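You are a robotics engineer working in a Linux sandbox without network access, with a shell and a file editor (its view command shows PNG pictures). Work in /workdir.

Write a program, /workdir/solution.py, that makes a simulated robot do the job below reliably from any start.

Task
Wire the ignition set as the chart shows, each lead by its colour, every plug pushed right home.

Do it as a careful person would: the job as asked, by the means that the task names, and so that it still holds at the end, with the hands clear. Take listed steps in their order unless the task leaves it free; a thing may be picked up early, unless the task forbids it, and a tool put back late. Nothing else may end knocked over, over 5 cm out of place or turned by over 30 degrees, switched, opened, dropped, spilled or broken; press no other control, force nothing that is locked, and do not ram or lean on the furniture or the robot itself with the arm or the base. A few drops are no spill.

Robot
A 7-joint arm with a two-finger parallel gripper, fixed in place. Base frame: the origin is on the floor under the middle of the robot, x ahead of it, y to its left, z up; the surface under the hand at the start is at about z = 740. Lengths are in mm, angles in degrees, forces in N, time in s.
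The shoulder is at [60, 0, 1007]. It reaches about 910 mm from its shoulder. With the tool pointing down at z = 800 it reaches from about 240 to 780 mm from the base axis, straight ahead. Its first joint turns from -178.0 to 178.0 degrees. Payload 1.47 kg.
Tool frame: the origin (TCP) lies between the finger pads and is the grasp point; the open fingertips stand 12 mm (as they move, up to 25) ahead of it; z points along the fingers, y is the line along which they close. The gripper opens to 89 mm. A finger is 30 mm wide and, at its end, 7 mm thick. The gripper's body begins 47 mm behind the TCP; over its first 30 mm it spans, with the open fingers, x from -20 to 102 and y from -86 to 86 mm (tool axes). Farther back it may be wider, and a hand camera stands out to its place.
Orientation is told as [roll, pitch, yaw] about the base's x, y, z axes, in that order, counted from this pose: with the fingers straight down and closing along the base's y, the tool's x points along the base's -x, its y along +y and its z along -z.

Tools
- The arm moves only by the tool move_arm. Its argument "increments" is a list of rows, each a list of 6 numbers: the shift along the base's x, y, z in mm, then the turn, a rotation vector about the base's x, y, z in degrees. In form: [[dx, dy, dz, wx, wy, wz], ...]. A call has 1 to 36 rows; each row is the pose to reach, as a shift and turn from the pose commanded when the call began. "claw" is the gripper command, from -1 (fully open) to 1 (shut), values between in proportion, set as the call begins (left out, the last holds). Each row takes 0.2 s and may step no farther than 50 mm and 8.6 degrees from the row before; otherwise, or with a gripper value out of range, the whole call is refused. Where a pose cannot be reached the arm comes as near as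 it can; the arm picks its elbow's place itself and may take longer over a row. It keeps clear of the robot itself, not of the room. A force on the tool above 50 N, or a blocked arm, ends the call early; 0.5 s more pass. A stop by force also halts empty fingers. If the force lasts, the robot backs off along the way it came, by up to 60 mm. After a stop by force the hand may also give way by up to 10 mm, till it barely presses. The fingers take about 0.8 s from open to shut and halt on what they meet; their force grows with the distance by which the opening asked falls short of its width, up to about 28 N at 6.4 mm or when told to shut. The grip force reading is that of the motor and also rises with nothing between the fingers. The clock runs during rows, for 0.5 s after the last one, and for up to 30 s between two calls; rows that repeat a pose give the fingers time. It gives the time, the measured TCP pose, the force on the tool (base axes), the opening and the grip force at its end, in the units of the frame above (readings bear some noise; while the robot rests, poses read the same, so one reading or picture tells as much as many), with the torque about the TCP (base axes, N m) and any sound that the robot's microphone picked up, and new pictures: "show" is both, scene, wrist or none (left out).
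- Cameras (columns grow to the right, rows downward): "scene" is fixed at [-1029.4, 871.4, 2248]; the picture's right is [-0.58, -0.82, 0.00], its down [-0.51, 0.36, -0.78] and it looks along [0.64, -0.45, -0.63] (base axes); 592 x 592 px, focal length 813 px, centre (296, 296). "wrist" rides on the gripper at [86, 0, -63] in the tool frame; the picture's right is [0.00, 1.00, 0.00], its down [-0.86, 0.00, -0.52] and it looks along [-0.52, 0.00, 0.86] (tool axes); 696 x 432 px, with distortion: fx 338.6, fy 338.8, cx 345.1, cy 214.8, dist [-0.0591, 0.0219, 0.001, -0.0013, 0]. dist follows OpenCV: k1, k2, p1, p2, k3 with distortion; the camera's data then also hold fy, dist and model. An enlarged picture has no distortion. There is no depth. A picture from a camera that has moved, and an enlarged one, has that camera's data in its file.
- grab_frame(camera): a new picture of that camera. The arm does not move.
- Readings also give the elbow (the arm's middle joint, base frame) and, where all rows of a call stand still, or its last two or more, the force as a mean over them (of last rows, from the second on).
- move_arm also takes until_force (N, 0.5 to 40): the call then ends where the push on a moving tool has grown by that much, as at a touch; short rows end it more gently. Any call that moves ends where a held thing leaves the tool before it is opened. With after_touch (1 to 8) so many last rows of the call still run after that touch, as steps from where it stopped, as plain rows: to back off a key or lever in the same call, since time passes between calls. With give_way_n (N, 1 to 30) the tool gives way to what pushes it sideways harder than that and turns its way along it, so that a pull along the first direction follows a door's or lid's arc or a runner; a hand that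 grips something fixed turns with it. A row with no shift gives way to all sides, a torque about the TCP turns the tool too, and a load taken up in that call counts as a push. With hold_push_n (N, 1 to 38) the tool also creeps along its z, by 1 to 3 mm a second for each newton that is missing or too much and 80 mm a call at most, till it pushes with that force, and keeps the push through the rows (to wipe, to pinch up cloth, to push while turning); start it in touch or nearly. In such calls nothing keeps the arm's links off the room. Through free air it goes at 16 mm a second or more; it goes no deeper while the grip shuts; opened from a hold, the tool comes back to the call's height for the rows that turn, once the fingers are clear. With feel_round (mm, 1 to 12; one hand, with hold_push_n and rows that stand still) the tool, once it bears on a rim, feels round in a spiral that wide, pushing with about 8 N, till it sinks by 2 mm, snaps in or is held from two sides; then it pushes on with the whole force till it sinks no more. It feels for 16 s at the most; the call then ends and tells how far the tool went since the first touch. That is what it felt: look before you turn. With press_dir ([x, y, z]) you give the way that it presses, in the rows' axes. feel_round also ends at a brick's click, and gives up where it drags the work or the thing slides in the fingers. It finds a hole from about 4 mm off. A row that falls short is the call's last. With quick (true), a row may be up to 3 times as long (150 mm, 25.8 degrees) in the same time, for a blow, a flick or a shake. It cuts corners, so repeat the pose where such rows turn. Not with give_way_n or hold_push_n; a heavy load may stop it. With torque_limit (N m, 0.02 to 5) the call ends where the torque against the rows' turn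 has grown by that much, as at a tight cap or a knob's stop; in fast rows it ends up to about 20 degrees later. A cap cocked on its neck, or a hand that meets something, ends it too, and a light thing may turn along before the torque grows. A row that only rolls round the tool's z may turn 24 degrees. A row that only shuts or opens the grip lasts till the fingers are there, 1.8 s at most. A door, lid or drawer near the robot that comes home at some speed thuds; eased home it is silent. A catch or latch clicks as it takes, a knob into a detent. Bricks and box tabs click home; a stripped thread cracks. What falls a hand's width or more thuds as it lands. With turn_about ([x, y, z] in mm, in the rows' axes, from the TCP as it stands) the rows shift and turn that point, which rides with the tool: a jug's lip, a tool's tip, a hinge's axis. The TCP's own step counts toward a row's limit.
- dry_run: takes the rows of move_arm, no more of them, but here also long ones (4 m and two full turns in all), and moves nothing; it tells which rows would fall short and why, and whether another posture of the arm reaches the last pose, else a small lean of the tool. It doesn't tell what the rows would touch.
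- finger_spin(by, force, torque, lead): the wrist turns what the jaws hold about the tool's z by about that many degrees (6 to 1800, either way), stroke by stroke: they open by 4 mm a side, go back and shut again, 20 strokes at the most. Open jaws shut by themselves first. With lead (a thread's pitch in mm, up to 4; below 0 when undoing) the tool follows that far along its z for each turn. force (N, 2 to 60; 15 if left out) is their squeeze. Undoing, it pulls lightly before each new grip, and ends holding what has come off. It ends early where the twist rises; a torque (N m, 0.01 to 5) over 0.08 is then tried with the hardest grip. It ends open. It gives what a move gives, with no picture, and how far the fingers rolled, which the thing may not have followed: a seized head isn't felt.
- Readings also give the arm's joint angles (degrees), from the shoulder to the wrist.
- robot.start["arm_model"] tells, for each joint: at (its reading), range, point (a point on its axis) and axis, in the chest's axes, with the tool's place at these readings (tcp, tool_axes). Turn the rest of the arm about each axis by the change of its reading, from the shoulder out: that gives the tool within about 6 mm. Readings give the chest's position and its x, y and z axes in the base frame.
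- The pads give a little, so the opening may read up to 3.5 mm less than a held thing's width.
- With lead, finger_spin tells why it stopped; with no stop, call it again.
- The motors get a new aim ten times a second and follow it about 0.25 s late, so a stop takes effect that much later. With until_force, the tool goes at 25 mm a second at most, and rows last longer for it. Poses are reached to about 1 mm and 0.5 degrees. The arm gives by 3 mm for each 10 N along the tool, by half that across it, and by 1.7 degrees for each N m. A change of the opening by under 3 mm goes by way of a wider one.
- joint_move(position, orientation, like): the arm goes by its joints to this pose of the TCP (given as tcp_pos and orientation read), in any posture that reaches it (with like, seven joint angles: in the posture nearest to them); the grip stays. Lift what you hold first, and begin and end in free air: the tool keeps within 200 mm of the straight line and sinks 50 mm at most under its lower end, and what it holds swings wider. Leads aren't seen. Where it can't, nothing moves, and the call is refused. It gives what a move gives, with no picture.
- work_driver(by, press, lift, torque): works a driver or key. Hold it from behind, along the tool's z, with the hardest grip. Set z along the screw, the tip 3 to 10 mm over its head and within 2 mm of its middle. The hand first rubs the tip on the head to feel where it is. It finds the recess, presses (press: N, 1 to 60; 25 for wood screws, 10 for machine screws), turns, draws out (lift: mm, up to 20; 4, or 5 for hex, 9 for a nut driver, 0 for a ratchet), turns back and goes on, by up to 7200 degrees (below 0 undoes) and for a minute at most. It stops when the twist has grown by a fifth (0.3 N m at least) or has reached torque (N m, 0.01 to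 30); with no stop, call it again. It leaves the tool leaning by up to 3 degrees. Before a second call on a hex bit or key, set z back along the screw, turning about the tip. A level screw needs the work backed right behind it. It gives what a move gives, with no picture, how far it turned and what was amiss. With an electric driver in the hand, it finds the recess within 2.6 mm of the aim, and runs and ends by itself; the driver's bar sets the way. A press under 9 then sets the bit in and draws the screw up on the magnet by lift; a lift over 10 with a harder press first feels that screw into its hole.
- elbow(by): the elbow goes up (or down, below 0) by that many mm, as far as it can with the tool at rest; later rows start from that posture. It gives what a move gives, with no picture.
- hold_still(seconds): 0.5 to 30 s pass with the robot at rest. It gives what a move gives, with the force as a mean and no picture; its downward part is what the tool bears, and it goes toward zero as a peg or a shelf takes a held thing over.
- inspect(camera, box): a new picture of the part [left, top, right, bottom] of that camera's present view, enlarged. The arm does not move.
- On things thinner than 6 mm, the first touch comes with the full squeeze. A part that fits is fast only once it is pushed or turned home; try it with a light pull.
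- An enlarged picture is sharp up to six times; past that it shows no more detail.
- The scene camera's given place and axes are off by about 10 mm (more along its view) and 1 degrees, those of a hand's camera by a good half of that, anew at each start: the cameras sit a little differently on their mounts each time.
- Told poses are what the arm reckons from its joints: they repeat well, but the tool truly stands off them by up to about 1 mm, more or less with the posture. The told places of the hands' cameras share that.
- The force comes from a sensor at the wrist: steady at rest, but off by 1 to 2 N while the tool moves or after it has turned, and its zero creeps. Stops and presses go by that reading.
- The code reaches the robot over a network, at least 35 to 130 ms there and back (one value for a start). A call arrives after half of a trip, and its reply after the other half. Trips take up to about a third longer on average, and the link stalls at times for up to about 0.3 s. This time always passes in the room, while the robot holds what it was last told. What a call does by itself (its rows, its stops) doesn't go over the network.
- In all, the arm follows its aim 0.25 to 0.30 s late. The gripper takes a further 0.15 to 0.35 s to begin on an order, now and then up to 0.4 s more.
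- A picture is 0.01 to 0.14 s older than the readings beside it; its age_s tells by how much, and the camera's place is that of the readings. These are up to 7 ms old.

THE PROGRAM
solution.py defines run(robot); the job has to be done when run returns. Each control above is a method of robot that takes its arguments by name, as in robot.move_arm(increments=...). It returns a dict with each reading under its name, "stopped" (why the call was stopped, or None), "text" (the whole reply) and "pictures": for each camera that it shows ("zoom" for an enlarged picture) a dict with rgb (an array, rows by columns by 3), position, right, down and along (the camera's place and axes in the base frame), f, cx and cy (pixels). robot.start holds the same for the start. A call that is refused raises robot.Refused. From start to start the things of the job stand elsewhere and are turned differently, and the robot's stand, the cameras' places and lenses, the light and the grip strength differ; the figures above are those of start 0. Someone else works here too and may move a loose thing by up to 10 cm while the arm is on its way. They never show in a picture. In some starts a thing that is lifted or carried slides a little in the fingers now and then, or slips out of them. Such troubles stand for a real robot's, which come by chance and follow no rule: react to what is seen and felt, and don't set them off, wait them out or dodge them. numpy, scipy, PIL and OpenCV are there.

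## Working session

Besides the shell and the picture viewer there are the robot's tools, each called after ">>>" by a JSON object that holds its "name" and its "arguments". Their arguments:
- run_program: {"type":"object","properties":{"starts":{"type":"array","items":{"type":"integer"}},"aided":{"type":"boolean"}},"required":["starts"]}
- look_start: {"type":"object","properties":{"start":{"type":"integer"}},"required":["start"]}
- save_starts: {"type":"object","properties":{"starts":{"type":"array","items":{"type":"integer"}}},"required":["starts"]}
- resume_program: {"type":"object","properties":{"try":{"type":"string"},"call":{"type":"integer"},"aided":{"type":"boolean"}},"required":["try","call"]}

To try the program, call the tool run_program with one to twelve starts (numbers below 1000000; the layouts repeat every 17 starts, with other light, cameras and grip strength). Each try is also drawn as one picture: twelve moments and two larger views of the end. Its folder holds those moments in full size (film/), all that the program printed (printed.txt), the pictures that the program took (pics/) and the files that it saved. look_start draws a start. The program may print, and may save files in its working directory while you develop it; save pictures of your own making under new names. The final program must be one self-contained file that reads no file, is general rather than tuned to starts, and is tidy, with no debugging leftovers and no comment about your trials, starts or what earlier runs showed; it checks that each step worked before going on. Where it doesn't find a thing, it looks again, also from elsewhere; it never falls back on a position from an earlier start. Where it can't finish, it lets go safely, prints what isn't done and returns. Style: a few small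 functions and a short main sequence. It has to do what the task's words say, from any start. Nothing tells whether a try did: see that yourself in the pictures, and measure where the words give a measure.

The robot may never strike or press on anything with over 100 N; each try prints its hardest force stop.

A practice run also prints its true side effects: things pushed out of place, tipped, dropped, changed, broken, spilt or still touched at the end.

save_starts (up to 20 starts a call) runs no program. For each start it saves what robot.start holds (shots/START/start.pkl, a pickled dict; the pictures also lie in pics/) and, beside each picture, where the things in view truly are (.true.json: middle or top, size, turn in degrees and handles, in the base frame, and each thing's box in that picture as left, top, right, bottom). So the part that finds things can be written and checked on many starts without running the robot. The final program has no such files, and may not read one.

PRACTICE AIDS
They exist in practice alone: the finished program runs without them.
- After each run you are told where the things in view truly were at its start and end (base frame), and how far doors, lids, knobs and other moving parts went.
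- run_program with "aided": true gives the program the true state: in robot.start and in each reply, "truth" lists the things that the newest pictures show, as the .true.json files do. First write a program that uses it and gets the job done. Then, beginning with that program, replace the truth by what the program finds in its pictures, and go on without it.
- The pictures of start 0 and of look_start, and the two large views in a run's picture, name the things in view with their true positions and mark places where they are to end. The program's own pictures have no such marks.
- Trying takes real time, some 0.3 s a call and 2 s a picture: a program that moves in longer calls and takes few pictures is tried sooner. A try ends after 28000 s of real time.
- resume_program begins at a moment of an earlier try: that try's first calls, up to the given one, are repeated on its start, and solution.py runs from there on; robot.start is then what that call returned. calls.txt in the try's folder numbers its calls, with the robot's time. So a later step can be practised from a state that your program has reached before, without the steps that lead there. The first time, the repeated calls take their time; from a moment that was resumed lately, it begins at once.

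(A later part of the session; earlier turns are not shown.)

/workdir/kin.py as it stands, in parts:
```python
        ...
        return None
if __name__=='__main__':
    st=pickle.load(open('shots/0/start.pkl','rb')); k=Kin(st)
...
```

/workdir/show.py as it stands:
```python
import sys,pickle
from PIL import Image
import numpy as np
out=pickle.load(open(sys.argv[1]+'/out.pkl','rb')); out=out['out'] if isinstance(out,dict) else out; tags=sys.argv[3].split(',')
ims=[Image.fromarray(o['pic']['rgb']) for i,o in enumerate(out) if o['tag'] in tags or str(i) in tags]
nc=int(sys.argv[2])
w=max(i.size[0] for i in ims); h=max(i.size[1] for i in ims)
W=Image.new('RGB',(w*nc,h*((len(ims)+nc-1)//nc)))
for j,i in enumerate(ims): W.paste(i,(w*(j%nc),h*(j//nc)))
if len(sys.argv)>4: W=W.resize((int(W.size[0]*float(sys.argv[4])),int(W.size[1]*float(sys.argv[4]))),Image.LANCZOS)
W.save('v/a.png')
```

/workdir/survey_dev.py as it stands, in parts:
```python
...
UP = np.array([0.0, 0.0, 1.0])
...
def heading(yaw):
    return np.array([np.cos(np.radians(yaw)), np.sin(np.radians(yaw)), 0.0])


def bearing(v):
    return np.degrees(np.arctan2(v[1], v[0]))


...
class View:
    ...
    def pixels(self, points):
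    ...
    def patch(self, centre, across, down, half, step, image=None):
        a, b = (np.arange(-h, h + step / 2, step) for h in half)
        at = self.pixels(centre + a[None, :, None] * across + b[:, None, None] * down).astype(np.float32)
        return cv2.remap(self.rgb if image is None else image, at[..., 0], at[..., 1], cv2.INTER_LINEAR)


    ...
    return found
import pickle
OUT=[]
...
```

>>> {"name": "run_program", "arguments": {"starts": [14,15,16,0,3], "aided": true}}

```text
start 14: the program ran to its end; ended at 37 s after 30 calls; force stops 0; side effects: none; picture: runs/011_start14/film.png
truly, at the start (base frame, mm): red lead middle [272.0, 621.0, 742.0]; red plug middle [346.0, 709.0, 746.0], turned -43.0 degrees; red plug middle [384.0, 673.0, 746.0], turned -43.0 degrees; blue lead middle [311.0, 492.0, 742.0]; blue plug middle [319.0, 610.0, 747.0], turned -11.0 degrees; blue plug middle [370.0, 599.0, 746.0], turned -11.0 degrees; yellow lead middle [644.0, 49.0, 743.0]; yellow plug middle [725.0, 137.0, 746.0], turned -55.0 degrees; yellow plug middle [755.0, 94.0, 746.0], turned -55.0 degrees; green lead middle [638.0, 134.0, 746.0]; green plug middle [750.0, 234.0, 746.0], turned -52.0 degrees
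truly, at the end (base frame, mm): red lead middle [272.0, 621.0, 742.0]; red plug middle [346.0, 709.0, 746.0], turned -43.0 degrees; red plug middle [384.0, 673.0, 746.0], turned -43.0 degrees; blue lead middle [311.0, 492.0, 742.0]; blue plug middle [319.0, 610.0, 747.0], turned -11.0 degrees; blue plug middle [370.0, 599.0, 746.0], turned -11.0 degrees; yellow lead middle [644.0, 49.0, 743.0]; yellow plug middle [725.0, 137.0, 746.0], turned -55.0 degrees; yellow plug middle [755.0, 94.0, 746.0], turned -55.0 degrees; green lead middle [638.0, 134.0, 746.0]; green plug middle [750.0, 234.0, 746.0], turned -52.0 degrees; wiring chart middle [732.0, 499.0, 873.0], turned -37.0 degrees
truly, parts that move: brown mailer right inner wall turns from 90 (shut) to 0 (open) degrees: -0 at the start, -0 to -0 on the way, -0 at the end; brown mailer right wall top turns from 90 (shut) to 0 (open) degrees: -0 at the start, -0 to -0 on the way, -0 at the end; brown mailer right outer wall turns from 90 (shut) to 0 (open) degrees: -0 at the start, -0 to -0 on the way, -0 at the end; brown mailer right front ear turns from 90 (shut) to 0 (open) degrees: -0 at the start, -0 to -0 on the way, -0 at the end; brown mailer right back ear turns from 90 (shut) to 0 (open) degrees: 0 at the start, 0 to 0 on the way, 0 at the end
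(array([485.22533996, 338.29984899, 776.        ]), np.float64(43.53698480018224))
refused it found no way there; nothing moved

start 15: the program ran to its end; ended at 39 s after 30 calls; force stops 0; side effects: none; picture: runs/011_start15/film.png
truly, at the start (base frame, mm): red lead middle [172.0, 666.0, 743.0]; red plug middle [207.0, 781.0, 746.0], turned -29.0 degrees; red plug middle [252.0, 756.0, 746.0], turned -29.0 degrees; blue lead middle [216.0, 548.0, 743.0]; blue plug middle [248.0, 656.0, 746.0], turned -18.0 degrees; blue plug middle [298.0, 641.0, 746.0], turned -18.0 degrees; yellow lead middle [572.0, 22.0, 743.0]; yellow plug middle [636.0, 123.0, 746.0], turned -45.0 degrees; yellow plug middle [673.0, 86.0, 746.0], turned -45.0 degrees; green lead middle [512.0, 147.0, 745.0]; green plug middle [626.0, 214.0, 746.0], turned -40.0 degrees; wiring chart middle [606.0, 534.0, 873.0], turned -48.0 degrees
truly, at the end (base frame, mm): red lead middle [172.0, 666.0, 743.0]; red plug middle [207.0, 781.0, 746.0], turned -29.0 degrees; red plug middle [252.0, 756.0, 746.0], turned -29.0 degrees; blue lead middle [216.0, 548.0, 743.0]; blue plug middle [248.0, 656.0, 746.0], turned -18.0 degrees; blue plug middle [298.0, 641.0, 746.0], turned -18.0 degrees; yellow lead middle [572.0, 22.0, 743.0]; yellow plug middle [636.0, 123.0, 746.0], turned -45.0 degrees; yellow plug middle [673.0, 86.0, 746.0], turned -45.0 degrees; green lead middle [512.0, 147.0, 745.0]; green plug middle [626.0, 214.0, 746.0], turned -40.0 degrees
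truly, parts that move: brown mailer right inner wall turns from 90 (shut) to 0 (open) degrees: -0 at the start, -0 to -0 on the way, -0 at the end; brown mailer right wall top turns from 90 (shut) to 0 (open) degrees: -0 at the start, -0 to -0 on the way, -0 at the end; brown mailer right outer wall turns from 90 (shut) to 0 (open) degrees: -0 at the start, -0 to -0 on the way, -0 at the end; brown mailer right back ear turns from 90 (shut) to 0 (open) degrees: 0 at the start, 0 to 0 on the way, 0 at the end; brown mailer right front ear turns from 90 (shut) to 0 (open) degrees: -0 at the start, -0 to -0 on the way, -0 at the end
(array([384.20759281, 384.55782804, 776.        ]), np.float64(46.374642490335184))

start 16: the program ran to its end; ended at 39 s after 30 calls; force stops 0; side effects: none; picture: runs/011_start16/film.png
truly, at the start (base frame, mm): red lead middle [149.0, 614.0, 743.0]; red plug middle [200.0, 723.0, 746.0], turned -37.0 degrees; red plug middle [241.0, 691.0, 746.0], turned -36.0 degrees; blue lead middle [54.0, 549.0, 744.0]; blue plug middle [156.0, 620.0, 747.0], turned -69.0 degrees; blue plug middle [170.0, 563.0, 747.0], turned -67.0 degrees; yellow lead middle [582.0, 253.0, 743.0]; yellow plug middle [630.0, 362.0, 746.0], turned -36.0 degrees; yellow plug middle [672.0, 331.0, 746.0], turned -37.0 degrees; green lead middle [476.0, 171.0, 746.0]; green plug middle [595.0, 276.0, 746.0], turned -51.0 degrees; wiring chart middle [482.0, 578.0, 873.0], turned -37.0 degrees
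truly, at the end (base frame, mm): red lead middle [149.0, 614.0, 743.0]; red plug middle [200.0, 723.0, 746.0], turned -37.0 degrees; red plug middle [241.0, 691.0, 746.0], turned -36.0 degrees; blue lead middle [54.0, 549.0, 744.0]; blue plug middle [156.0, 620.0, 747.0], turned -69.0 degrees; blue plug middle [170.0, 563.0, 747.0], turned -67.0 degrees; yellow lead middle [582.0, 253.0, 743.0]; yellow plug middle [630.0, 362.0, 746.0], turned -36.0 degrees; yellow plug middle [672.0, 331.0, 746.0], turned -37.0 degrees; green lead middle [476.0, 171.0, 746.0]; green plug middle [595.0, 276.0, 746.0], turned -51.0 degrees
truly, parts that move: brown mailer right inner wall turns from 90 (shut) to 0 (open) degrees: -0 at the start, -0 to -0 on the way, -0 at the end; brown mailer right wall top turns from 90 (shut) to 0 (open) degrees: -0 at the start, -0 to -0 on the way, -0 at the end; brown mailer right outer wall turns from 90 (shut) to 0 (open) degrees: -0 at the start, -0 to -0 on the way, -0 at the end; brown mailer right back ear turns from 90 (shut) to 0 (open) degrees: 0 at the start, 0 to 0 on the way, 0 at the end; brown mailer right front ear turns from 90 (shut) to 0 (open) degrees: -0 at the start, -0 to -0 on the way, -0 at the end
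(array([312.95289354, 381.85820891, 776.        ]), np.float64(44.771415605090596))

start 0: the program ran to its end; ended at 43 s after 32 calls; force stops 0; side effects: none; picture: runs/011_start0/film.png
truly, at the start (base frame, mm): red lead middle [480.0, 258.0, 743.0]; red plug middle [578.0, 273.0, 746.0], turned -67.0 degrees; red plug middle [599.0, 225.0, 746.0], turned -67.0 degrees; blue lead middle [285.0, 221.0, 743.0]; blue plug middle [401.0, 249.0, 746.0], turned -89.0 degrees; blue plug middle [402.0, 197.0, 746.0], turned -89.0 degrees; yellow lead middle [327.0, -418.0, 743.0]; yellow plug middle [444.0, -394.0, 746.0], turned -91.0 degrees; yellow plug middle [443.0, -446.0, 746.0], turned -91.0 degrees; green lead middle [343.0, -306.0, 745.0]; brake pad box middle [480.0, 420.0, 749.0], turned 3.0 degrees; brown mailer right inner wall middle [348.0, 436.0, 741.0], turned to -0.0 degrees (shut 90.0, open 0.0); brown mailer right wall top middle [348.0, 470.0, 741.0], turned to -0.0 degrees (shut 90.0, open 0.0); brown mailer right back ear middle [430.0, 517.0, 741.0], turned to 0.0 degrees (shut 90.0, open 0.0); brown mailer right lid wing middle [512.0, 525.0, 741.0], turned to 0.0 degrees (shut 90.0, open 0.0); brown mailer right outer wall middle [348.0, 505.0, 741.0], turned to -0.0 degrees (shut 90.0, open 0.0)
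truly, at the end (base frame, mm): red lead middle [480.0, 258.0, 743.0]; red plug middle [578.0, 273.0, 746.0], turned -67.0 degrees; red plug middle [599.0, 225.0, 746.0], turned -67.0 degrees; blue lead middle [285.0, 221.0, 743.0]; blue plug middle [401.0, 249.0, 746.0], turned -89.0 degrees; blue plug middle [402.0, 197.0, 746.0], turned -89.0 degrees; yellow lead middle [327.0, -418.0, 743.0]; yellow plug middle [444.0, -394.0, 746.0], turned -91.0 degrees; yellow plug middle [443.0, -446.0, 746.0], turned -91.0 degrees; green lead middle [343.0, -306.0, 745.0]; green plug middle [491.0, -316.0, 746.0], turned -97.0 degrees
truly, parts that move: brown mailer right inner wall turns from 90 (shut) to 0 (open) degrees: -0 at the start, -0 to -0 on the way, -0 at the end; brown mailer right wall top turns from 90 (shut) to 0 (open) degrees: -0 at the start, -0 to -0 on the way, -0 at the end; brown mailer right back ear turns from 90 (shut) to 0 (open) degrees: 0 at the start, 0 to 0 on the way, 0 at the end; brown mailer right lid wing turns from 90 (shut) to 0 (open) degrees: 0 at the start, 0 to 0 on the way, 0 at the end; brown mailer right outer wall turns from 90 (shut) to 0 (open) degrees: -0 at the start, -0 to -0 on the way, -0 at the end; brown mailer right front ear turns from 90 (shut) to 0 (open) degrees: -0 at the start, -0 to -0 on the way, -0 at the end
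(array([397.27166241, -56.07279182, 776.        ]), np.float64(0.7496770276289277))

start 3: the program ran to its end; ended at 42 s after 30 calls; force stops 0; side effects: none; picture: runs/011_start3/film.png
truly, at the start (base frame, mm): red lead middle [536.0, 316.0, 743.0]; red plug middle [647.0, 355.0, 746.0], turned -79.0 degrees; red plug middle [657.0, 304.0, 746.0], turned -79.0 degrees; blue lead middle [324.0, 259.0, 743.0]; blue plug middle [422.0, 328.0, 746.0], turned -67.0 degrees; blue plug middle [442.0, 280.0, 747.0], turned -67.0 degrees; yellow lead middle [345.0, -267.0, 743.0]; yellow plug middle [464.0, -282.0, 746.0], turned -110.0 degrees; yellow plug middle [446.0, -331.0, 746.0], turned -110.0 degrees; green lead middle [397.0, -228.0, 747.0]; green plug middle [549.0, -273.0, 746.0], turned -97.0 degrees; wiring chart middle [702.0, -2.0, 873.0], turned -93.0 degrees
truly, at the end (base frame, mm): red lead middle [536.0, 316.0, 743.0]; red plug middle [647.0, 355.0, 746.0], turned -79.0 degrees; red plug middle [657.0, 304.0, 746.0], turned -79.0 degrees; blue lead middle [324.0, 259.0, 743.0]; blue plug middle [422.0, 328.0, 746.0], turned -67.0 degrees; blue plug middle [442.0, 280.0, 747.0], turned -67.0 degrees; yellow lead middle [345.0, -267.0, 743.0]; yellow plug middle [464.0, -282.0, 746.0], turned -110.0 degrees; yellow plug middle [446.0, -331.0, 746.0], turned -110.0 degrees; green lead middle [397.0, -228.0, 747.0]; green plug middle [549.0, -273.0, 746.0], turned -97.0 degrees
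truly, parts that move: brown mailer right inner wall turns from 90 (shut) to 0 (open) degrees: -0 at the start, -0 to -0 on the way, -0 at the end; brown mailer right wall top turns from 90 (shut) to 0 (open) degrees: -0 at the start, -0 to -0 on the way, -0 at the end; brown mailer right outer wall turns from 90 (shut) to 0 (open) degrees: -0 at the start, -0 to -0 on the way, -0 at the end; brown mailer right back ear turns from 90 (shut) to 0 (open) degrees: 0 at the start, 0 to 0 on the way, 0 at the end; brown mailer right front ear turns from 90 (shut) to 0 (open) degrees: -0 at the start, -0 to -0 on the way, -0 at the end
(array([438.59256544,  52.46399213, 776.        ]), np.float64(0.4599894261104736))
```

```bash
cd /workdir
python3 - <<'EOF'
s=open('/workdir/survey_dev.py').read()
open('/workdir/core.py','w').write(s[:s.index('import pickle')])
EOF
cat > off.py <<'EOF'
import glob,pickle
from core import *
np.set_printoptions(precision=2,suppress=True,linewidth=220)
def load(i):
    return pickle.load(open(glob.glob(f'runs/01[01]_start{i}/out.pkl')[0],'rb'))
def ring_at(view,guess,side,search=8):
    step=0.25
    seen=view.patch(guess,side,UP,(9.5+search,)*2,step).min(axis=2).astype(np.float32)
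    a=np.arange(-9.5,9.6,step); r=np.hypot(*np.meshgrid(a,a))
    ring=np.clip((1.5-abs(r-6.5))/0.6+0.5,0,1).astype(np.float32)
    fit=np.nan_to_num(cv2.matchTemplate(seen,ring,cv2.TM_CCOEFF_NORMED,mask=((r<9.5)&(r>4.2)).astype(np.float32)),posinf=0,neginf=0)
    j,i=np.array(np.unravel_index(fit[1:-1,1:-1].argmax(),fit[1:-1,1:-1].shape))+1
    peak=lambda a,b,c:0.5*(a-c)/min(a-2*b+c,-1e-9)
    return guess+side*((i+peak(*fit[j,i-1:i+2]))*step-search)+UP*((j+peak(*fit[j-1:j+2,i]))*step-search),fit[j,i]
def calib(d):
    c,yaw=d['u']; l=heading(yaw+90); pics=[o['pic'] for o in d['out'] if o['tag']=='cal']
    S=np.array([c+l*t for t in (182,142,54,18,-18,-54,-142)]); m=np.zeros(6)
    for search in (14,6):
        obs=[]
        for i,p in enumerate(pics):
            v=View(p,m)
            for k,s in enumerate(S):
                P,sc=ring_at(v,s,l,search)
                if sc>0.75: obs.append((i,k,v.pixels(P),np.linalg.norm(P-v.eye)/338,sc))
        def res(x):
            vs=[View(p,x[:6]) for p in pics]; Sx=x[6:].reshape(-1,3)
            return np.concatenate([(vs[i].pixels(Sx[k])-uv)*w for i,k,uv,w,_ in obs])
        r=least_squares(res,np.r_[m,S.ravel()],loss='soft_l1',f_scale=0.3); m=r.x[:6]; S=r.x[6:].reshape(-1,3)
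    return m,S,r.fun,obs
if __name__=='__main__':
    R={}
    for i in range(17):
        d=load(i); m,S,f,obs=calib(d); yaw=bearing(S[0]-S[6])-90; c=S[2:6].mean(0); L=(S-c)@np.array([heading(yaw),heading(yaw+90),UP]).T
        print(i,np.bincount([o[1] for o in obs]),f'{f.std():.2f} {abs(f).max():.2f} minsc {min(o[4] for o in obs):.2f}',m,f'yaw {yaw:.2f} z {c[2]:.1f}',L[[0,1,2,5,6],1].round(1),abs(L[:,0]).max().round(1),abs(L[:,2]).max().round(1))
        R[i]=(m,c,yaw,S)
    pickle.dump(R,open('cal17.pkl','wb'))
EOF
python3 off.py
```

```text
Traceback (most recent call last):
  File "/workdir/off.py", line 33, in <module>
    d=load(i); m,S,f,obs=calib(d); yaw=bearing(S[0]-S[6])-90; c=S[2:6].mean(0); L=(S-c)@np.array([heading(yaw),heading(yaw+90),UP]).T
                         ~~~~~^^^
  File "/workdir/off.py", line 28, in calib
    r=least_squares(res,np.r_[m,S.ravel()],loss='soft_l1',f_scale=0.3); m=r.x[:6]; S=r.x[6:].reshape(-1,3)
  File "/workdir/off.py", line 27, in res
    return np.concatenate([(vs[i].pixels(Sx[k])-uv)*w for i,k,uv,w,_ in obs])
           ~~~~~~~~~~~~~~^^^^^^^^^^^^^^^^^^^^^^^^^^^^^^^^^^^^^^^^^^^^^^^^^^^^
ValueError: need at least one array to concatenate
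```

```bash
cd /workdir && ls -la && cat core.py
```

```text
total 88
drwxr-xr-x  7 agent agent 4096 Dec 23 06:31 .
drwxr-xr-x 22 root  root  4096 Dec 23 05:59 ..
-rw-r--r--  1 agent agent 1313 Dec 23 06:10 cal.py
-rw-r--r--  1 agent agent 3177 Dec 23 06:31 core.py
-rw-r--r--  1 agent agent  184 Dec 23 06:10 corr3.npy
-rw-r--r--  1 agent agent 1558 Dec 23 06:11 head.py
-rw-r--r--  1 agent agent 2191 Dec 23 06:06 kin.py
-rw-r--r--  1 agent agent 3401 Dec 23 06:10 lib.py
-rw-r--r--  1 agent agent 1364 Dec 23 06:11 m1.py
-rw-r--r--  1 agent agent  316 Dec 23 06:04 mont.py
-rw-r--r--  1 agent agent 2100 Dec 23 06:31 off.py
drwxr-xr-x  2 agent agent 4096 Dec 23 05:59 pics
drwxr-xr-x 29 agent agent 4096 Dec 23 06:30 runs
drwxr-xr-x 19 agent agent 4096 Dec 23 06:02 shots
-rw-r--r--  1 agent agent  615 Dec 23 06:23 show.py
-rw-r--r--  1 agent agent 5989 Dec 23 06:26 solution.py
drwxr-xr-x  3 agent agent 4096 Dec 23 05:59 start0
-rw-r--r--  1 agent agent 5989 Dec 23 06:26 survey_dev.py
drwxr-xr-x  2 agent agent 4096 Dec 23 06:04 v
import itertools

import cv2
import numpy as np
from scipy.optimize import least_squares
from scipy.spatial.transform import Rotation

UP = np.array([0.0, 0.0, 1.0])
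SHOULDER = np.array([60.0, 0.0, 0.0])
SOCKET_Z = 776.0


def heading(yaw):
    return np.array([np.cos(np.radians(yaw)), np.sin(np.radians(yaw)), 0.0])


def bearing(v):
    return np.degrees(np.arctan2(v[1], v[0]))


def wrap(angle):
    return (angle + 180) % 360 - 180


def turn(yaw, tilt=0.0, roll=0.0):
    return Rotation.from_euler("xyz", [roll, -tilt, yaw], degrees=True)


class View:
    def __init__(self, picture, mount):
        self.picture, self.rgb = picture, picture["rgb"]
        axes = Rotation.from_matrix(np.array([picture[k] for k in ("right", "down", "along")]).T)
        self.eye = picture["position"] + axes.apply(mount[:3])
        self.axes = (axes * Rotation.from_rotvec(mount[3:], degrees=True)).as_matrix()
        self.focal = np.array([picture["f"], picture.get("fy", picture["f"])])
        self.middle = np.array([picture["cx"], picture["cy"]])
        self.dist = np.array(picture.get("dist", np.zeros(5)), float)

    def pixels(self, points):
        q = (np.asarray(points) - self.eye) @ self.axes
        x, y = (np.clip(q[..., i] / np.maximum(q[..., 2], 1e-3), -2, 2) for i in (0, 1))
        k1, k2, p1, p2, k3 = self.dist
        r = x * x + y * y
        g = 1 + r * (k1 + r * (k2 + r * k3))
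        bent = [x * g + 2 * p1 * x * y + p2 * (r + 2 * x * x), y * g + 2 * p2 * x * y + p1 * (r + 2 * y * y)]
        return np.stack(bent, -1) * self.focal + self.middle

    def at_height(self, pixels, z):
        flat = ((np.asarray(pixels, float) - self.middle) / self.focal).reshape(-1, 1, 2)
        flat = cv2.undistortPoints(flat, np.eye(3), self.dist).reshape(-1, 2)
        rays = np.c_[flat, np.ones(len(flat))] @ self.axes.T
        return self.eye + rays * (z - self.eye[2]) / np.minimum(rays[:, 2:], -1e-3)

    def patch(self, centre, across, down, half, step, image=None):
        a, b = (np.arange(-h, h + step / 2, step) for h in half)
        at = self.pixels(centre + a[None, :, None] * across + b[:, None, None] * down).astype(np.float32)
        return cv2.remap(self.rgb if image is None else image, at[..., 0], at[..., 1], cv2.INTER_LINEAR)


def ring_candidates(view):
    grey = cv2.resize(view.rgb.min(axis=2), None, fx=3, fy=3, interpolation=cv2.INTER_CUBIC)
    found = []
    for level in range(40, 220, 12):
        outlines, tree = cv2.findContours((grey > level).astype(np.uint8), cv2.RETR_CCOMP, cv2.CHAIN_APPROX_NONE)
        for i, outline in enumerate(outlines):
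            if tree[0, i, 2] < 0 or not 50 < len(outline) < 600:
                continue
            middle, size, _ = cv2.fitEllipse(outline)
            if abs(cv2.contourArea(outline) / (np.pi * size[0] * size[1] / 4 + 1e-6) - 1) > 0.05:
                continue
            point = view.at_height((np.array(middle) - 1) / 3, SOCKET_Z)[0]
            width = max(size) / 3 * (point - view.eye) @ view.axes[:, 2] / view.focal[0]
            if 13.5 < width < 22 and all(np.linalg.norm(point - p) > 8 for p in found):
                found.append(point)
    return found
```

```bash
cd /workdir && cat survey_dev.py | sed -n '/^class Arm/,$p' && cat lib.py cal.py off.py
```

```text
class Arm:
    def __init__(s,robot): s.robot=robot; s.now=robot.start; s.mount=np.zeros(6)
    def pose(s): return np.array(s.now['tcp_pos']),Rotation.from_euler('xyz',s.now['orientation'],degrees=True)
    def move(s,p,R,speed=40,**k):
        p0,R0=s.pose(); d=np.r_[p-p0,(R*R0.inv()).as_rotvec(degrees=True)]
        n=int(max(1,np.ceil(np.linalg.norm(d[:3])/speed),np.ceil(np.linalg.norm(d[3:])/8)))
        s.now=s.robot.move_arm(increments=[list(d*min(1,(i+1)/n)) for i in range(n+2)],**k)
        0 and print('move',np.round(s.pose()[0]-p,1),s.now['joint angles'],s.now['stopped'])
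    def swing(s,p,R,br):
        az=bearing(p-SHOULDER)
        like=[az+br*25,25,-br*35,110,br*25,65,br*160]
        try:
            s.now=s.robot.joint_move(position=list(p),orientation=list(R.as_euler('xyz',degrees=True)),like=like)
            0 and print('swing',br,round(wrap(R.as_euler('xyz',degrees=True)[2]-az)),np.round(s.pose()[0]-p,1),s.now['joint angles'],s.now['stopped'],s.now['time_s'])
        except s.robot.Refused as e: print('refused',e)
    def look(s,tag,box=None):
        r=s.robot.inspect(camera='wrist',box=box) if box else s.robot.grab_frame(camera='wrist')
        p=list(r['pictures'].values())[0]
        OUT.append(dict(tag=tag,pic=p,tcp=s.now['tcp_pos'],ori=s.now['orientation'],opening=s.now['opening'],truth=r.get('truth')))
        return View(p,s.mount)
def find_unit(pts):
    for a,b in itertools.permutations(pts,2):
        if abs(np.linalg.norm(b-a)-108)<8:
            n=np.cross(b-a,UP)
            if n@(a-SHOULDER)>0 and all(min(np.linalg.norm(a+(b-a)*t-p) for p in pts)<5 for t in (1/3,2/3)):
                return (a+b)/2,bearing(n)
def run(robot):
    a=Arm(robot); p,R=a.pose(); p[2]=1100; a.move(p,R,claw=-1)
    u=None
    for az in sorted((40,0,-40),key=lambda z:abs(z-bearing(p-SHOULDER))):
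        if u is None and not OUT: a.swing(SHOULDER+340*heading(az)+1060*UP,turn(az,20),-1)
        a.move(SHOULDER+340*heading(az)+900*UP,turn(az,25))
        pts=ring_candidates(a.look('find'))
        u=find_unit(pts)
        if u: break
    print(u)
    if u:
        c,yaw=u; n=heading(yaw); l=heading(yaw+90); c[2]=0
        for x,y,z,dyaw,t in [(-20,0,970,0,30),(-20,-100,880,-25,0),(-30,-100,830,-25,20),(-45,0,800,0,0),(-45,160,800,0,0),(-30,140,840,20,20),(-20,140,880,-25,0)]:
            a.move(c+x*n+y*l+z*UP,turn(yaw+dyaw,t)); a.look('cal')
        for y,br in ((330,-1),(-330,1)):
            p=c-30*n+y*l; r=np.linalg.norm(p-SHOULDER); p=SHOULDER+(p-SHOULDER)*min(1,640/r)
            a.move(c-80*n+np.sign(y)*100*l+1050*UP,turn(yaw))
            a.swing(p+1050*UP,turn(yaw,-10),br); a.move(p+1020*UP,turn(yaw,-10)); a.look('side'); a.move(p-70*n+980*UP,turn(yaw,0)); a.look('side')
    pickle.dump(dict(out=OUT,u=u),open('out.pkl','wb'))
import numpy as np, cv2, pickle
from scipy.spatial.transform import Rotation as Rot
from scipy.optimize import least_squares
R0=np.diag([-1.,1,-1])
def toolR(o): return Rot.from_euler('xyz',o,degrees=True).as_matrix()@R0
def norm_xy(pic,uv):
    uv=np.asarray(uv,float).reshape(-1,2)
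    K=np.array([[pic['f'],0,pic['cx']],[0,pic.get('fy',pic['f']),pic['cy']],[0,0,1]])
    d=np.array(pic.get('dist',np.zeros(5)),float)
    return cv2.undistortPointsIter(uv.reshape(-1,1,2),K,d,None,None,(cv2.TERM_CRITERIA_COUNT,20,0)).reshape(-1,2)
def axes(pic): return np.array([pic['right'],pic['down'],pic['along']]).T
def rings(pic):
    g=pic['rgb'].min(axis=2)
    g=cv2.GaussianBlur(g,(0,0),0.7)
    out=[]
    for th in (90,110,130):
        cs,h=cv2.findContours((g>th).astype(np.uint8),cv2.RETR_CCOMP,cv2.CHAIN_APPROX_NONE)
        for c,hh in zip(cs,h[0]):
            if hh[3]>=0 or hh[2]<0 or len(c)<30: continue
            e=cv2.fitEllipse(c); a=cv2.contourArea(c)
            if abs(a/(np.pi*e[1][0]*e[1][1]/4)-1)>0.03: continue
            ci=cs[hh[2]]
            if len(ci)<8: continue
            ei=cv2.fitEllipse(ci)
            r=max(ei[1])/max(e[1])
            if np.hypot(e[0][0]-ei[0][0],e[0][1]-ei[0][1])>0.05*max(e[1]): continue
            if any(np.hypot(e[0][0]-o[0][0],e[0][1]-o[0][1])<3 for o in out): continue
            out.append((e[0],e[1],r))
    return sorted(out)

class View:
    """pic + tool pose + mount correction"""
    def __init__(s,o,corr=np.zeros(7)):
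        s.pic=pic=o['pic']; s.rgb=pic['rgb']
        s.A0=axes(pic); u,_,vt=np.linalg.svd(s.A0); s.A0=u@vt
        s.A=s.A0@Rot.from_rotvec(corr[3:6],degrees=True).as_matrix(); s.c=pic['position']+s.A0@corr[:3]
        s.k=1+corr[6]/100 if len(corr)>6 else 1
        s.K=np.array([[pic['f'],0,pic['cx']],[0,pic.get('fy',pic['f']),pic['cy']],[0,0,1]]); s.d=np.array(pic.get('dist',np.zeros(5)),float)
    def proj(s,P):
        P=np.asarray(P,float); Q=(P-s.c)@s.A; x=Q[...,0]/Q[...,2]*s.k; y=Q[...,1]/Q[...,2]*s.k
        k1,k2,p1,p2,k3=s.d; r=x*x+y*y; g=1+k1*r+k2*r*r
        return np.stack([(x*g+2*p1*x*y+p2*(r+2*x*x))*s.K[0,0]+s.K[0,2],(y*g+p1*(r+2*y*y)+2*p2*x*y)*s.K[1,1]+s.K[1,2]],-1)
    def ray(s,uv):
        n=norm_xy(s.pic,uv)/s.k; d=np.c_[n,np.ones(len(n))]@s.A.T
        return d/np.linalg.norm(d,axis=1)[:,None]
    def onplane(s,uv,p,n):
        d=s.ray(uv); return s.c+d*(((np.asarray(p)-s.c)@n)/(d@n))[:,None]
    def patch(s,C,e1,e2,half,res):
        a=np.arange(-half[0],half[0]+1e-6,res); b=np.arange(-half[1],half[1]+1e-6,res)
        P=C+a[None,:,None]*e1+b[:,None,None]*e2
        uv=s.proj(P).astype(np.float32)
        return cv2.remap(s.rgb,uv[...,0],uv[...,1],cv2.INTER_LINEAR)
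def ring_at(v,C,n,search=8,res=0.2):
    e1=np.cross([0,0,1.],n); e2=np.array([0,0,1.])
    g=v.patch(C,e1,e2,(9.6+search,)*2,res).min(axis=2).astype(np.float32)
    a=np.arange(-9.6,9.6+1e-6,res); r=np.hypot(*np.meshgrid(a,a))
    t=np.clip((8-r)/0.5+.5,0,1)*np.clip((r-5)/0.5+.5,0,1)
    m=cv2.matchTemplate(g,t.astype(np.float32),cv2.TM_CCOEFF_NORMED,mask=((r<9.6)&(r>4)).astype(np.float32))
    m=np.nan_to_num(m,posinf=0,neginf=0)
    j,i=np.unravel_index(m[1:-1,1:-1].argmax(),m[1:-1,1:-1].shape); i+=1;j+=1
    di=.5*(m[j,i-1]-m[j,i+1])/(m[j,i-1]-2*m[j,i]+m[j,i+1]-1e-9); dj=.5*(m[j-1,i]-m[j+1,i])/(m[j-1,i]-2*m[j,i]+m[j+1,i]-1e-9)
    return C+e1*((i+di)*res-search)+e2*((j+dj)*res-search),m[j,i]
from lib import *
out=pickle.load(open('runs/004_start3/out.pkl','rb'))
cal=[o for o in out if o['tag']=='cal']
S=np.array([[441,y,775.] for y in (-90.5,-1,35,71,107,195,235)]); n=np.array([1.,0,0]); corr=np.zeros(7)
for it in range(3):
    obs=[]
    for i,o in enumerate(cal):
        v=View(o,corr)
        for k,C in enumerate(S):
            uv=v.proj(C)
            if not(25<uv[0]<670 and 20<uv[1]<410): continue
            P,sc=ring_at(v,C,n)
            if sc>0.8: obs.append((i,k,v.proj(P),sc))
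    def res(x,use_f=True):
        vs=[View(o,x[:7]*np.r_[np.ones(6),use_f]) for o in cal]; Sx=x[7:].reshape(-1,3)
        return np.concatenate([(vs[i].proj(Sx[k])-uv)*np.linalg.norm(Sx[k]-vs[i].c)/338 for i,k,uv,_ in obs]+[x[6:7]*.01])
    for uf in (True,False):
        r=least_squares(res,np.r_[corr,S.ravel()],args=(uf,)); corr=r.x[:7]; S=r.x[7:].reshape(-1,3)
        print(len(obs),corr.round(2),np.std(r.fun).round(3))
print(S.round(2)); print(np.linalg.norm(np.diff(S,axis=0),axis=1))
e=r.fun[:-1].reshape(-1,2)
for i in range(len(cal)): print(i,[(k,e[j].round(2).tolist(),round(float(sc),2)) for j,(ii,k,uv,sc) in enumerate(obs) if ii==i][:4])
for o in cal[:13:3]:
    R=toolR(o['ori']); print(R.T@(o['pic']['position']-o['tcp']),(R.T@axes(o['pic'])).round(4).tolist())
np.save('corr3.npy',corr)
import glob,pickle
from core import *
np.set_printoptions(precision=2,suppress=True,linewidth=220)
def load(i):
    return pickle.load(open(glob.glob(f'runs/01[01]_start{i}/out.pkl')[0],'rb'))
def ring_at(view,guess,side,search=8):
    step=0.25
    seen=view.patch(guess,side,UP,(9.5+search,)*2,step).min(axis=2).astype(np.float32)
    a=np.arange(-9.5,9.6,step); r=np.hypot(*np.meshgrid(a,a))
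    ring=np.clip((1.5-abs(r-6.5))/0.6+0.5,0,1).astype(np.float32)
    fit=np.nan_to_num(cv2.matchTemplate(seen,ring,cv2.TM_CCOEFF_NORMED,mask=((r<9.5)&(r>4.2)).astype(np.float32)),posinf=0,neginf=0)
    j,i=np.array(np.unravel_index(fit[1:-1,1:-1].argmax(),fit[1:-1,1:-1].shape))+1
    peak=lambda a,b,c:0.5*(a-c)/min(a-2*b+c,-1e-9)
    return guess+side*((i+peak(*fit[j,i-1:i+2]))*step-search)+UP*((j+peak(*fit[j-1:j+2,i]))*step-search),fit[j,i]
def calib(d):
    c,yaw=d['u']; l=heading(yaw+90); pics=[o['pic'] for o in d['out'] if o['tag']=='cal']
    S=np.array([c+l*t for t in (182,142,54,18,-18,-54,-142)]); m=np.zeros(6)
    for search in (14,6):
        obs=[]
        for i,p in enumerate(pics):
            v=View(p,m)
            for k,s in enumerate(S):
                P,sc=ring_at(v,s,l,search)
                if sc>0.75: obs.append((i,k,v.pixels(P),np.linalg.norm(P-v.eye)/338,sc))
        def res(x):
            vs=[View(p,x[:6]) for p in pics]; Sx=x[6:].reshape(-1,3)
            return np.concatenate([(vs[i].pixels(Sx[k])-uv)*w for i,k,uv,w,_ in obs])
        r=least_squares(res,np.r_[m,S.ravel()],loss='soft_l1',f_scale=0.3); m=r.x[:6]; S=r.x[6:].reshape(-1,3)
    return m,S,r.fun,obs
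if __name__=='__main__':
    R={}
    for i in range(17):
        d=load(i); m,S,f,obs=calib(d); yaw=bearing(S[0]-S[6])-90; c=S[2:6].mean(0); L=(S-c)@np.array([heading(yaw),heading(yaw+90),UP]).T
        print(i,np.bincount([o[1] for o in obs]),f'{f.std():.2f} {abs(f).max():.2f} minsc {min(o[4] for o in obs):.2f}',m,f'yaw {yaw:.2f} z {c[2]:.1f}',L[[0,1,2,5,6],1].round(1),abs(L[:,0]).max().round(1),abs(L[:,2]).max().round(1))
        R[i]=(m,c,yaw,S)
    pickle.dump(R,open('cal17.pkl','wb'))
```

```bash
cd /workdir && cat > t1.py <<'E'
from off import *
d=load(3); c,yaw=d['u']; print(c,yaw)
l=heading(yaw+90); pics=[o['pic'] for o in d['out'] if o['tag']=='cal']
S=np.array([c+l*t for t in (182,142,54,18,-18,-54,-142)])
for p in pics:
    v=View(p,np.zeros(6)); print([round(float(ring_at(v,s,l,14)[1]),2) for s in S])
E
python t1.py
```

```text
[438.59  52.46   0.  ] 0.4599894261104736
[0.0, 0.0, 0.0, 0.0, 0.0, 0.0, 0.0]
[0.21, 0.32, 0.3, 0.27, 0.23, 0.19, 0.28]
[0.0, 0.0, 0.0, 0.0, 0.0, 0.0, 0.0]
[0.24, 0.21, 0.33, 0.18, 0.27, 0.32, 0.33]
[0.17, 0.22, 0.22, 0.22, 0.28, 0.22, 0.26]
[0.0, 0.0, 0.0, 0.0, 0.0, 0.0, 0.0]
[0.22, 0.25, 0.15, 0.18, 0.22, 0.26, 0.29]
```

```bash
cd /workdir && sed -i "s/c,yaw=d\['u'\]; l=heading/c,yaw=d['u']; c=c+776*UP; l=heading/" off.py && time python off.py
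```

```text
0 [4 4 4 6 5 5 4] 0.10 0.36 minsc 0.76 [ 1.74 -1.42 -0.36 -0.    0.14  0.74] yaw 0.02 z 775.2 [ 182.1  142.    54.   -54.  -142.1] 0.1 0.2
1 [3 5 4 5 4 5 5] 0.18 0.53 minsc 0.76 [ 2.29  2.63 -2.4   0.14 -0.25 -0.46] yaw 45.11 z 775.0 [ 181.6  141.7   54.   -54.  -142. ] 0.2 0.3
2 [4 5 6 7 5 4 5] 0.13 0.53 minsc 0.76 [-2.83 -0.54 -4.21  0.17 -0.63 -0.11] yaw -0.08 z 776.2 [ 182.5  142.4   54.   -54.  -142.2] 0.1 0.2
3 [4 5 6 3 5 4 3] 0.12 0.35 minsc 0.78 [-4.53  1.51  4.86 -0.21  0.06  0.32] yaw 0.05 z 774.8 [ 181.7  141.8   53.9  -54.  -141.9] 0.1 0.1
4 [4 5 5 6 5 4 4] 0.09 0.24 minsc 0.79 [ -0.28   1.07 -16.21   0.23  -0.15  -0.37] yaw -45.04 z 774.0 [ 181.9  141.9   53.9  -53.9 -141.7] 0.1 0.3
5 [3 5 5 3 4 5 4] 0.12 0.38 minsc 0.77 [ 1.17  3.93  4.98 -0.16 -0.36 -0.32] yaw 45.03 z 776.2 [ 182.1  142.1   54.1  -54.  -141.9] 0.2 0.3
6 [4 4 5 5 5 5 5] 0.13 0.52 minsc 0.76 [-1.46  1.44  1.46 -0.05  0.03 -0.48] yaw 45.12 z 774.5 [ 181.6  141.7   53.9  -54.  -142.2] 0.2 0.3
7 [4 4 4 3 4 5] 0.07 0.29 minsc 0.76 [-0.12 -0.28  7.8   0.23  0.58  0.78] yaw 45.96 z 775.1 [ 182.1  142.    53.9  -53.9 -209.8] 3.5 3.3
8 [4 5 5 6 4 4 4] 0.09 0.28 minsc 0.81 [ 2.9   8.58  1.57 -0.07 -0.11 -0.13] yaw 44.99 z 774.2 [ 182.   142.    53.9  -53.9 -141.9] 0.1 0.3Traceback (most recent call last):
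  File "/workdir/off.py", line 33, in <module>
    d=load(i); m,S,f,obs=calib(d); yaw=bearing(S[0]-S[6])-90; c=S[2:6].mean(0); L=(S-c)@np.array([heading(yaw),heading(yaw+90),UP]).T
                         ~~~~~^^^
  File "/workdir/off.py", line 28, in calib
    r=least_squares(res,np.r_[m,S.ravel()],loss='soft_l1',f_scale=0.3); m=r.x[:6]; S=r.x[6:].reshape(-1,3)
    return func(*args, **kwargs)
    vector_fun = VectorFunction(
        fun_wrapped,
    ...<6 lines>...
        workers=workers
    )
    self._update_fun()
    ~~~~~~~~~~~~~~~~^^
    self.f = self.fun_wrapped(xp_copy(self.x))
             ~~~~~~~~~~~~~~~~^^^^^^^^^^^^^^^^^
    return np.atleast_1d(self.fun(x))
                         ~~~~~~~~^^^
    return self.f(x, *self.args, **self.kwargs)
           ~~~~~~^^^^^^^^^^^^^^^^^^^^^^^^^^^^^^
  File "/workdir/off.py", line 27, in res
    return np.concatenate([(vs[i].pixels(Sx[k])-uv)*w for i,k,uv,w,_ in obs])
           ~~~~~~~~~~~~~~^^^^^^^^^^^^^^^^^^^^^^^^^^^^^^^^^^^^^^^^^^^^^^^^^^^^
ValueError: need at least one array to concatenate

real	0m13.320s
user	0m13.088s
sys	0m0.400s
```

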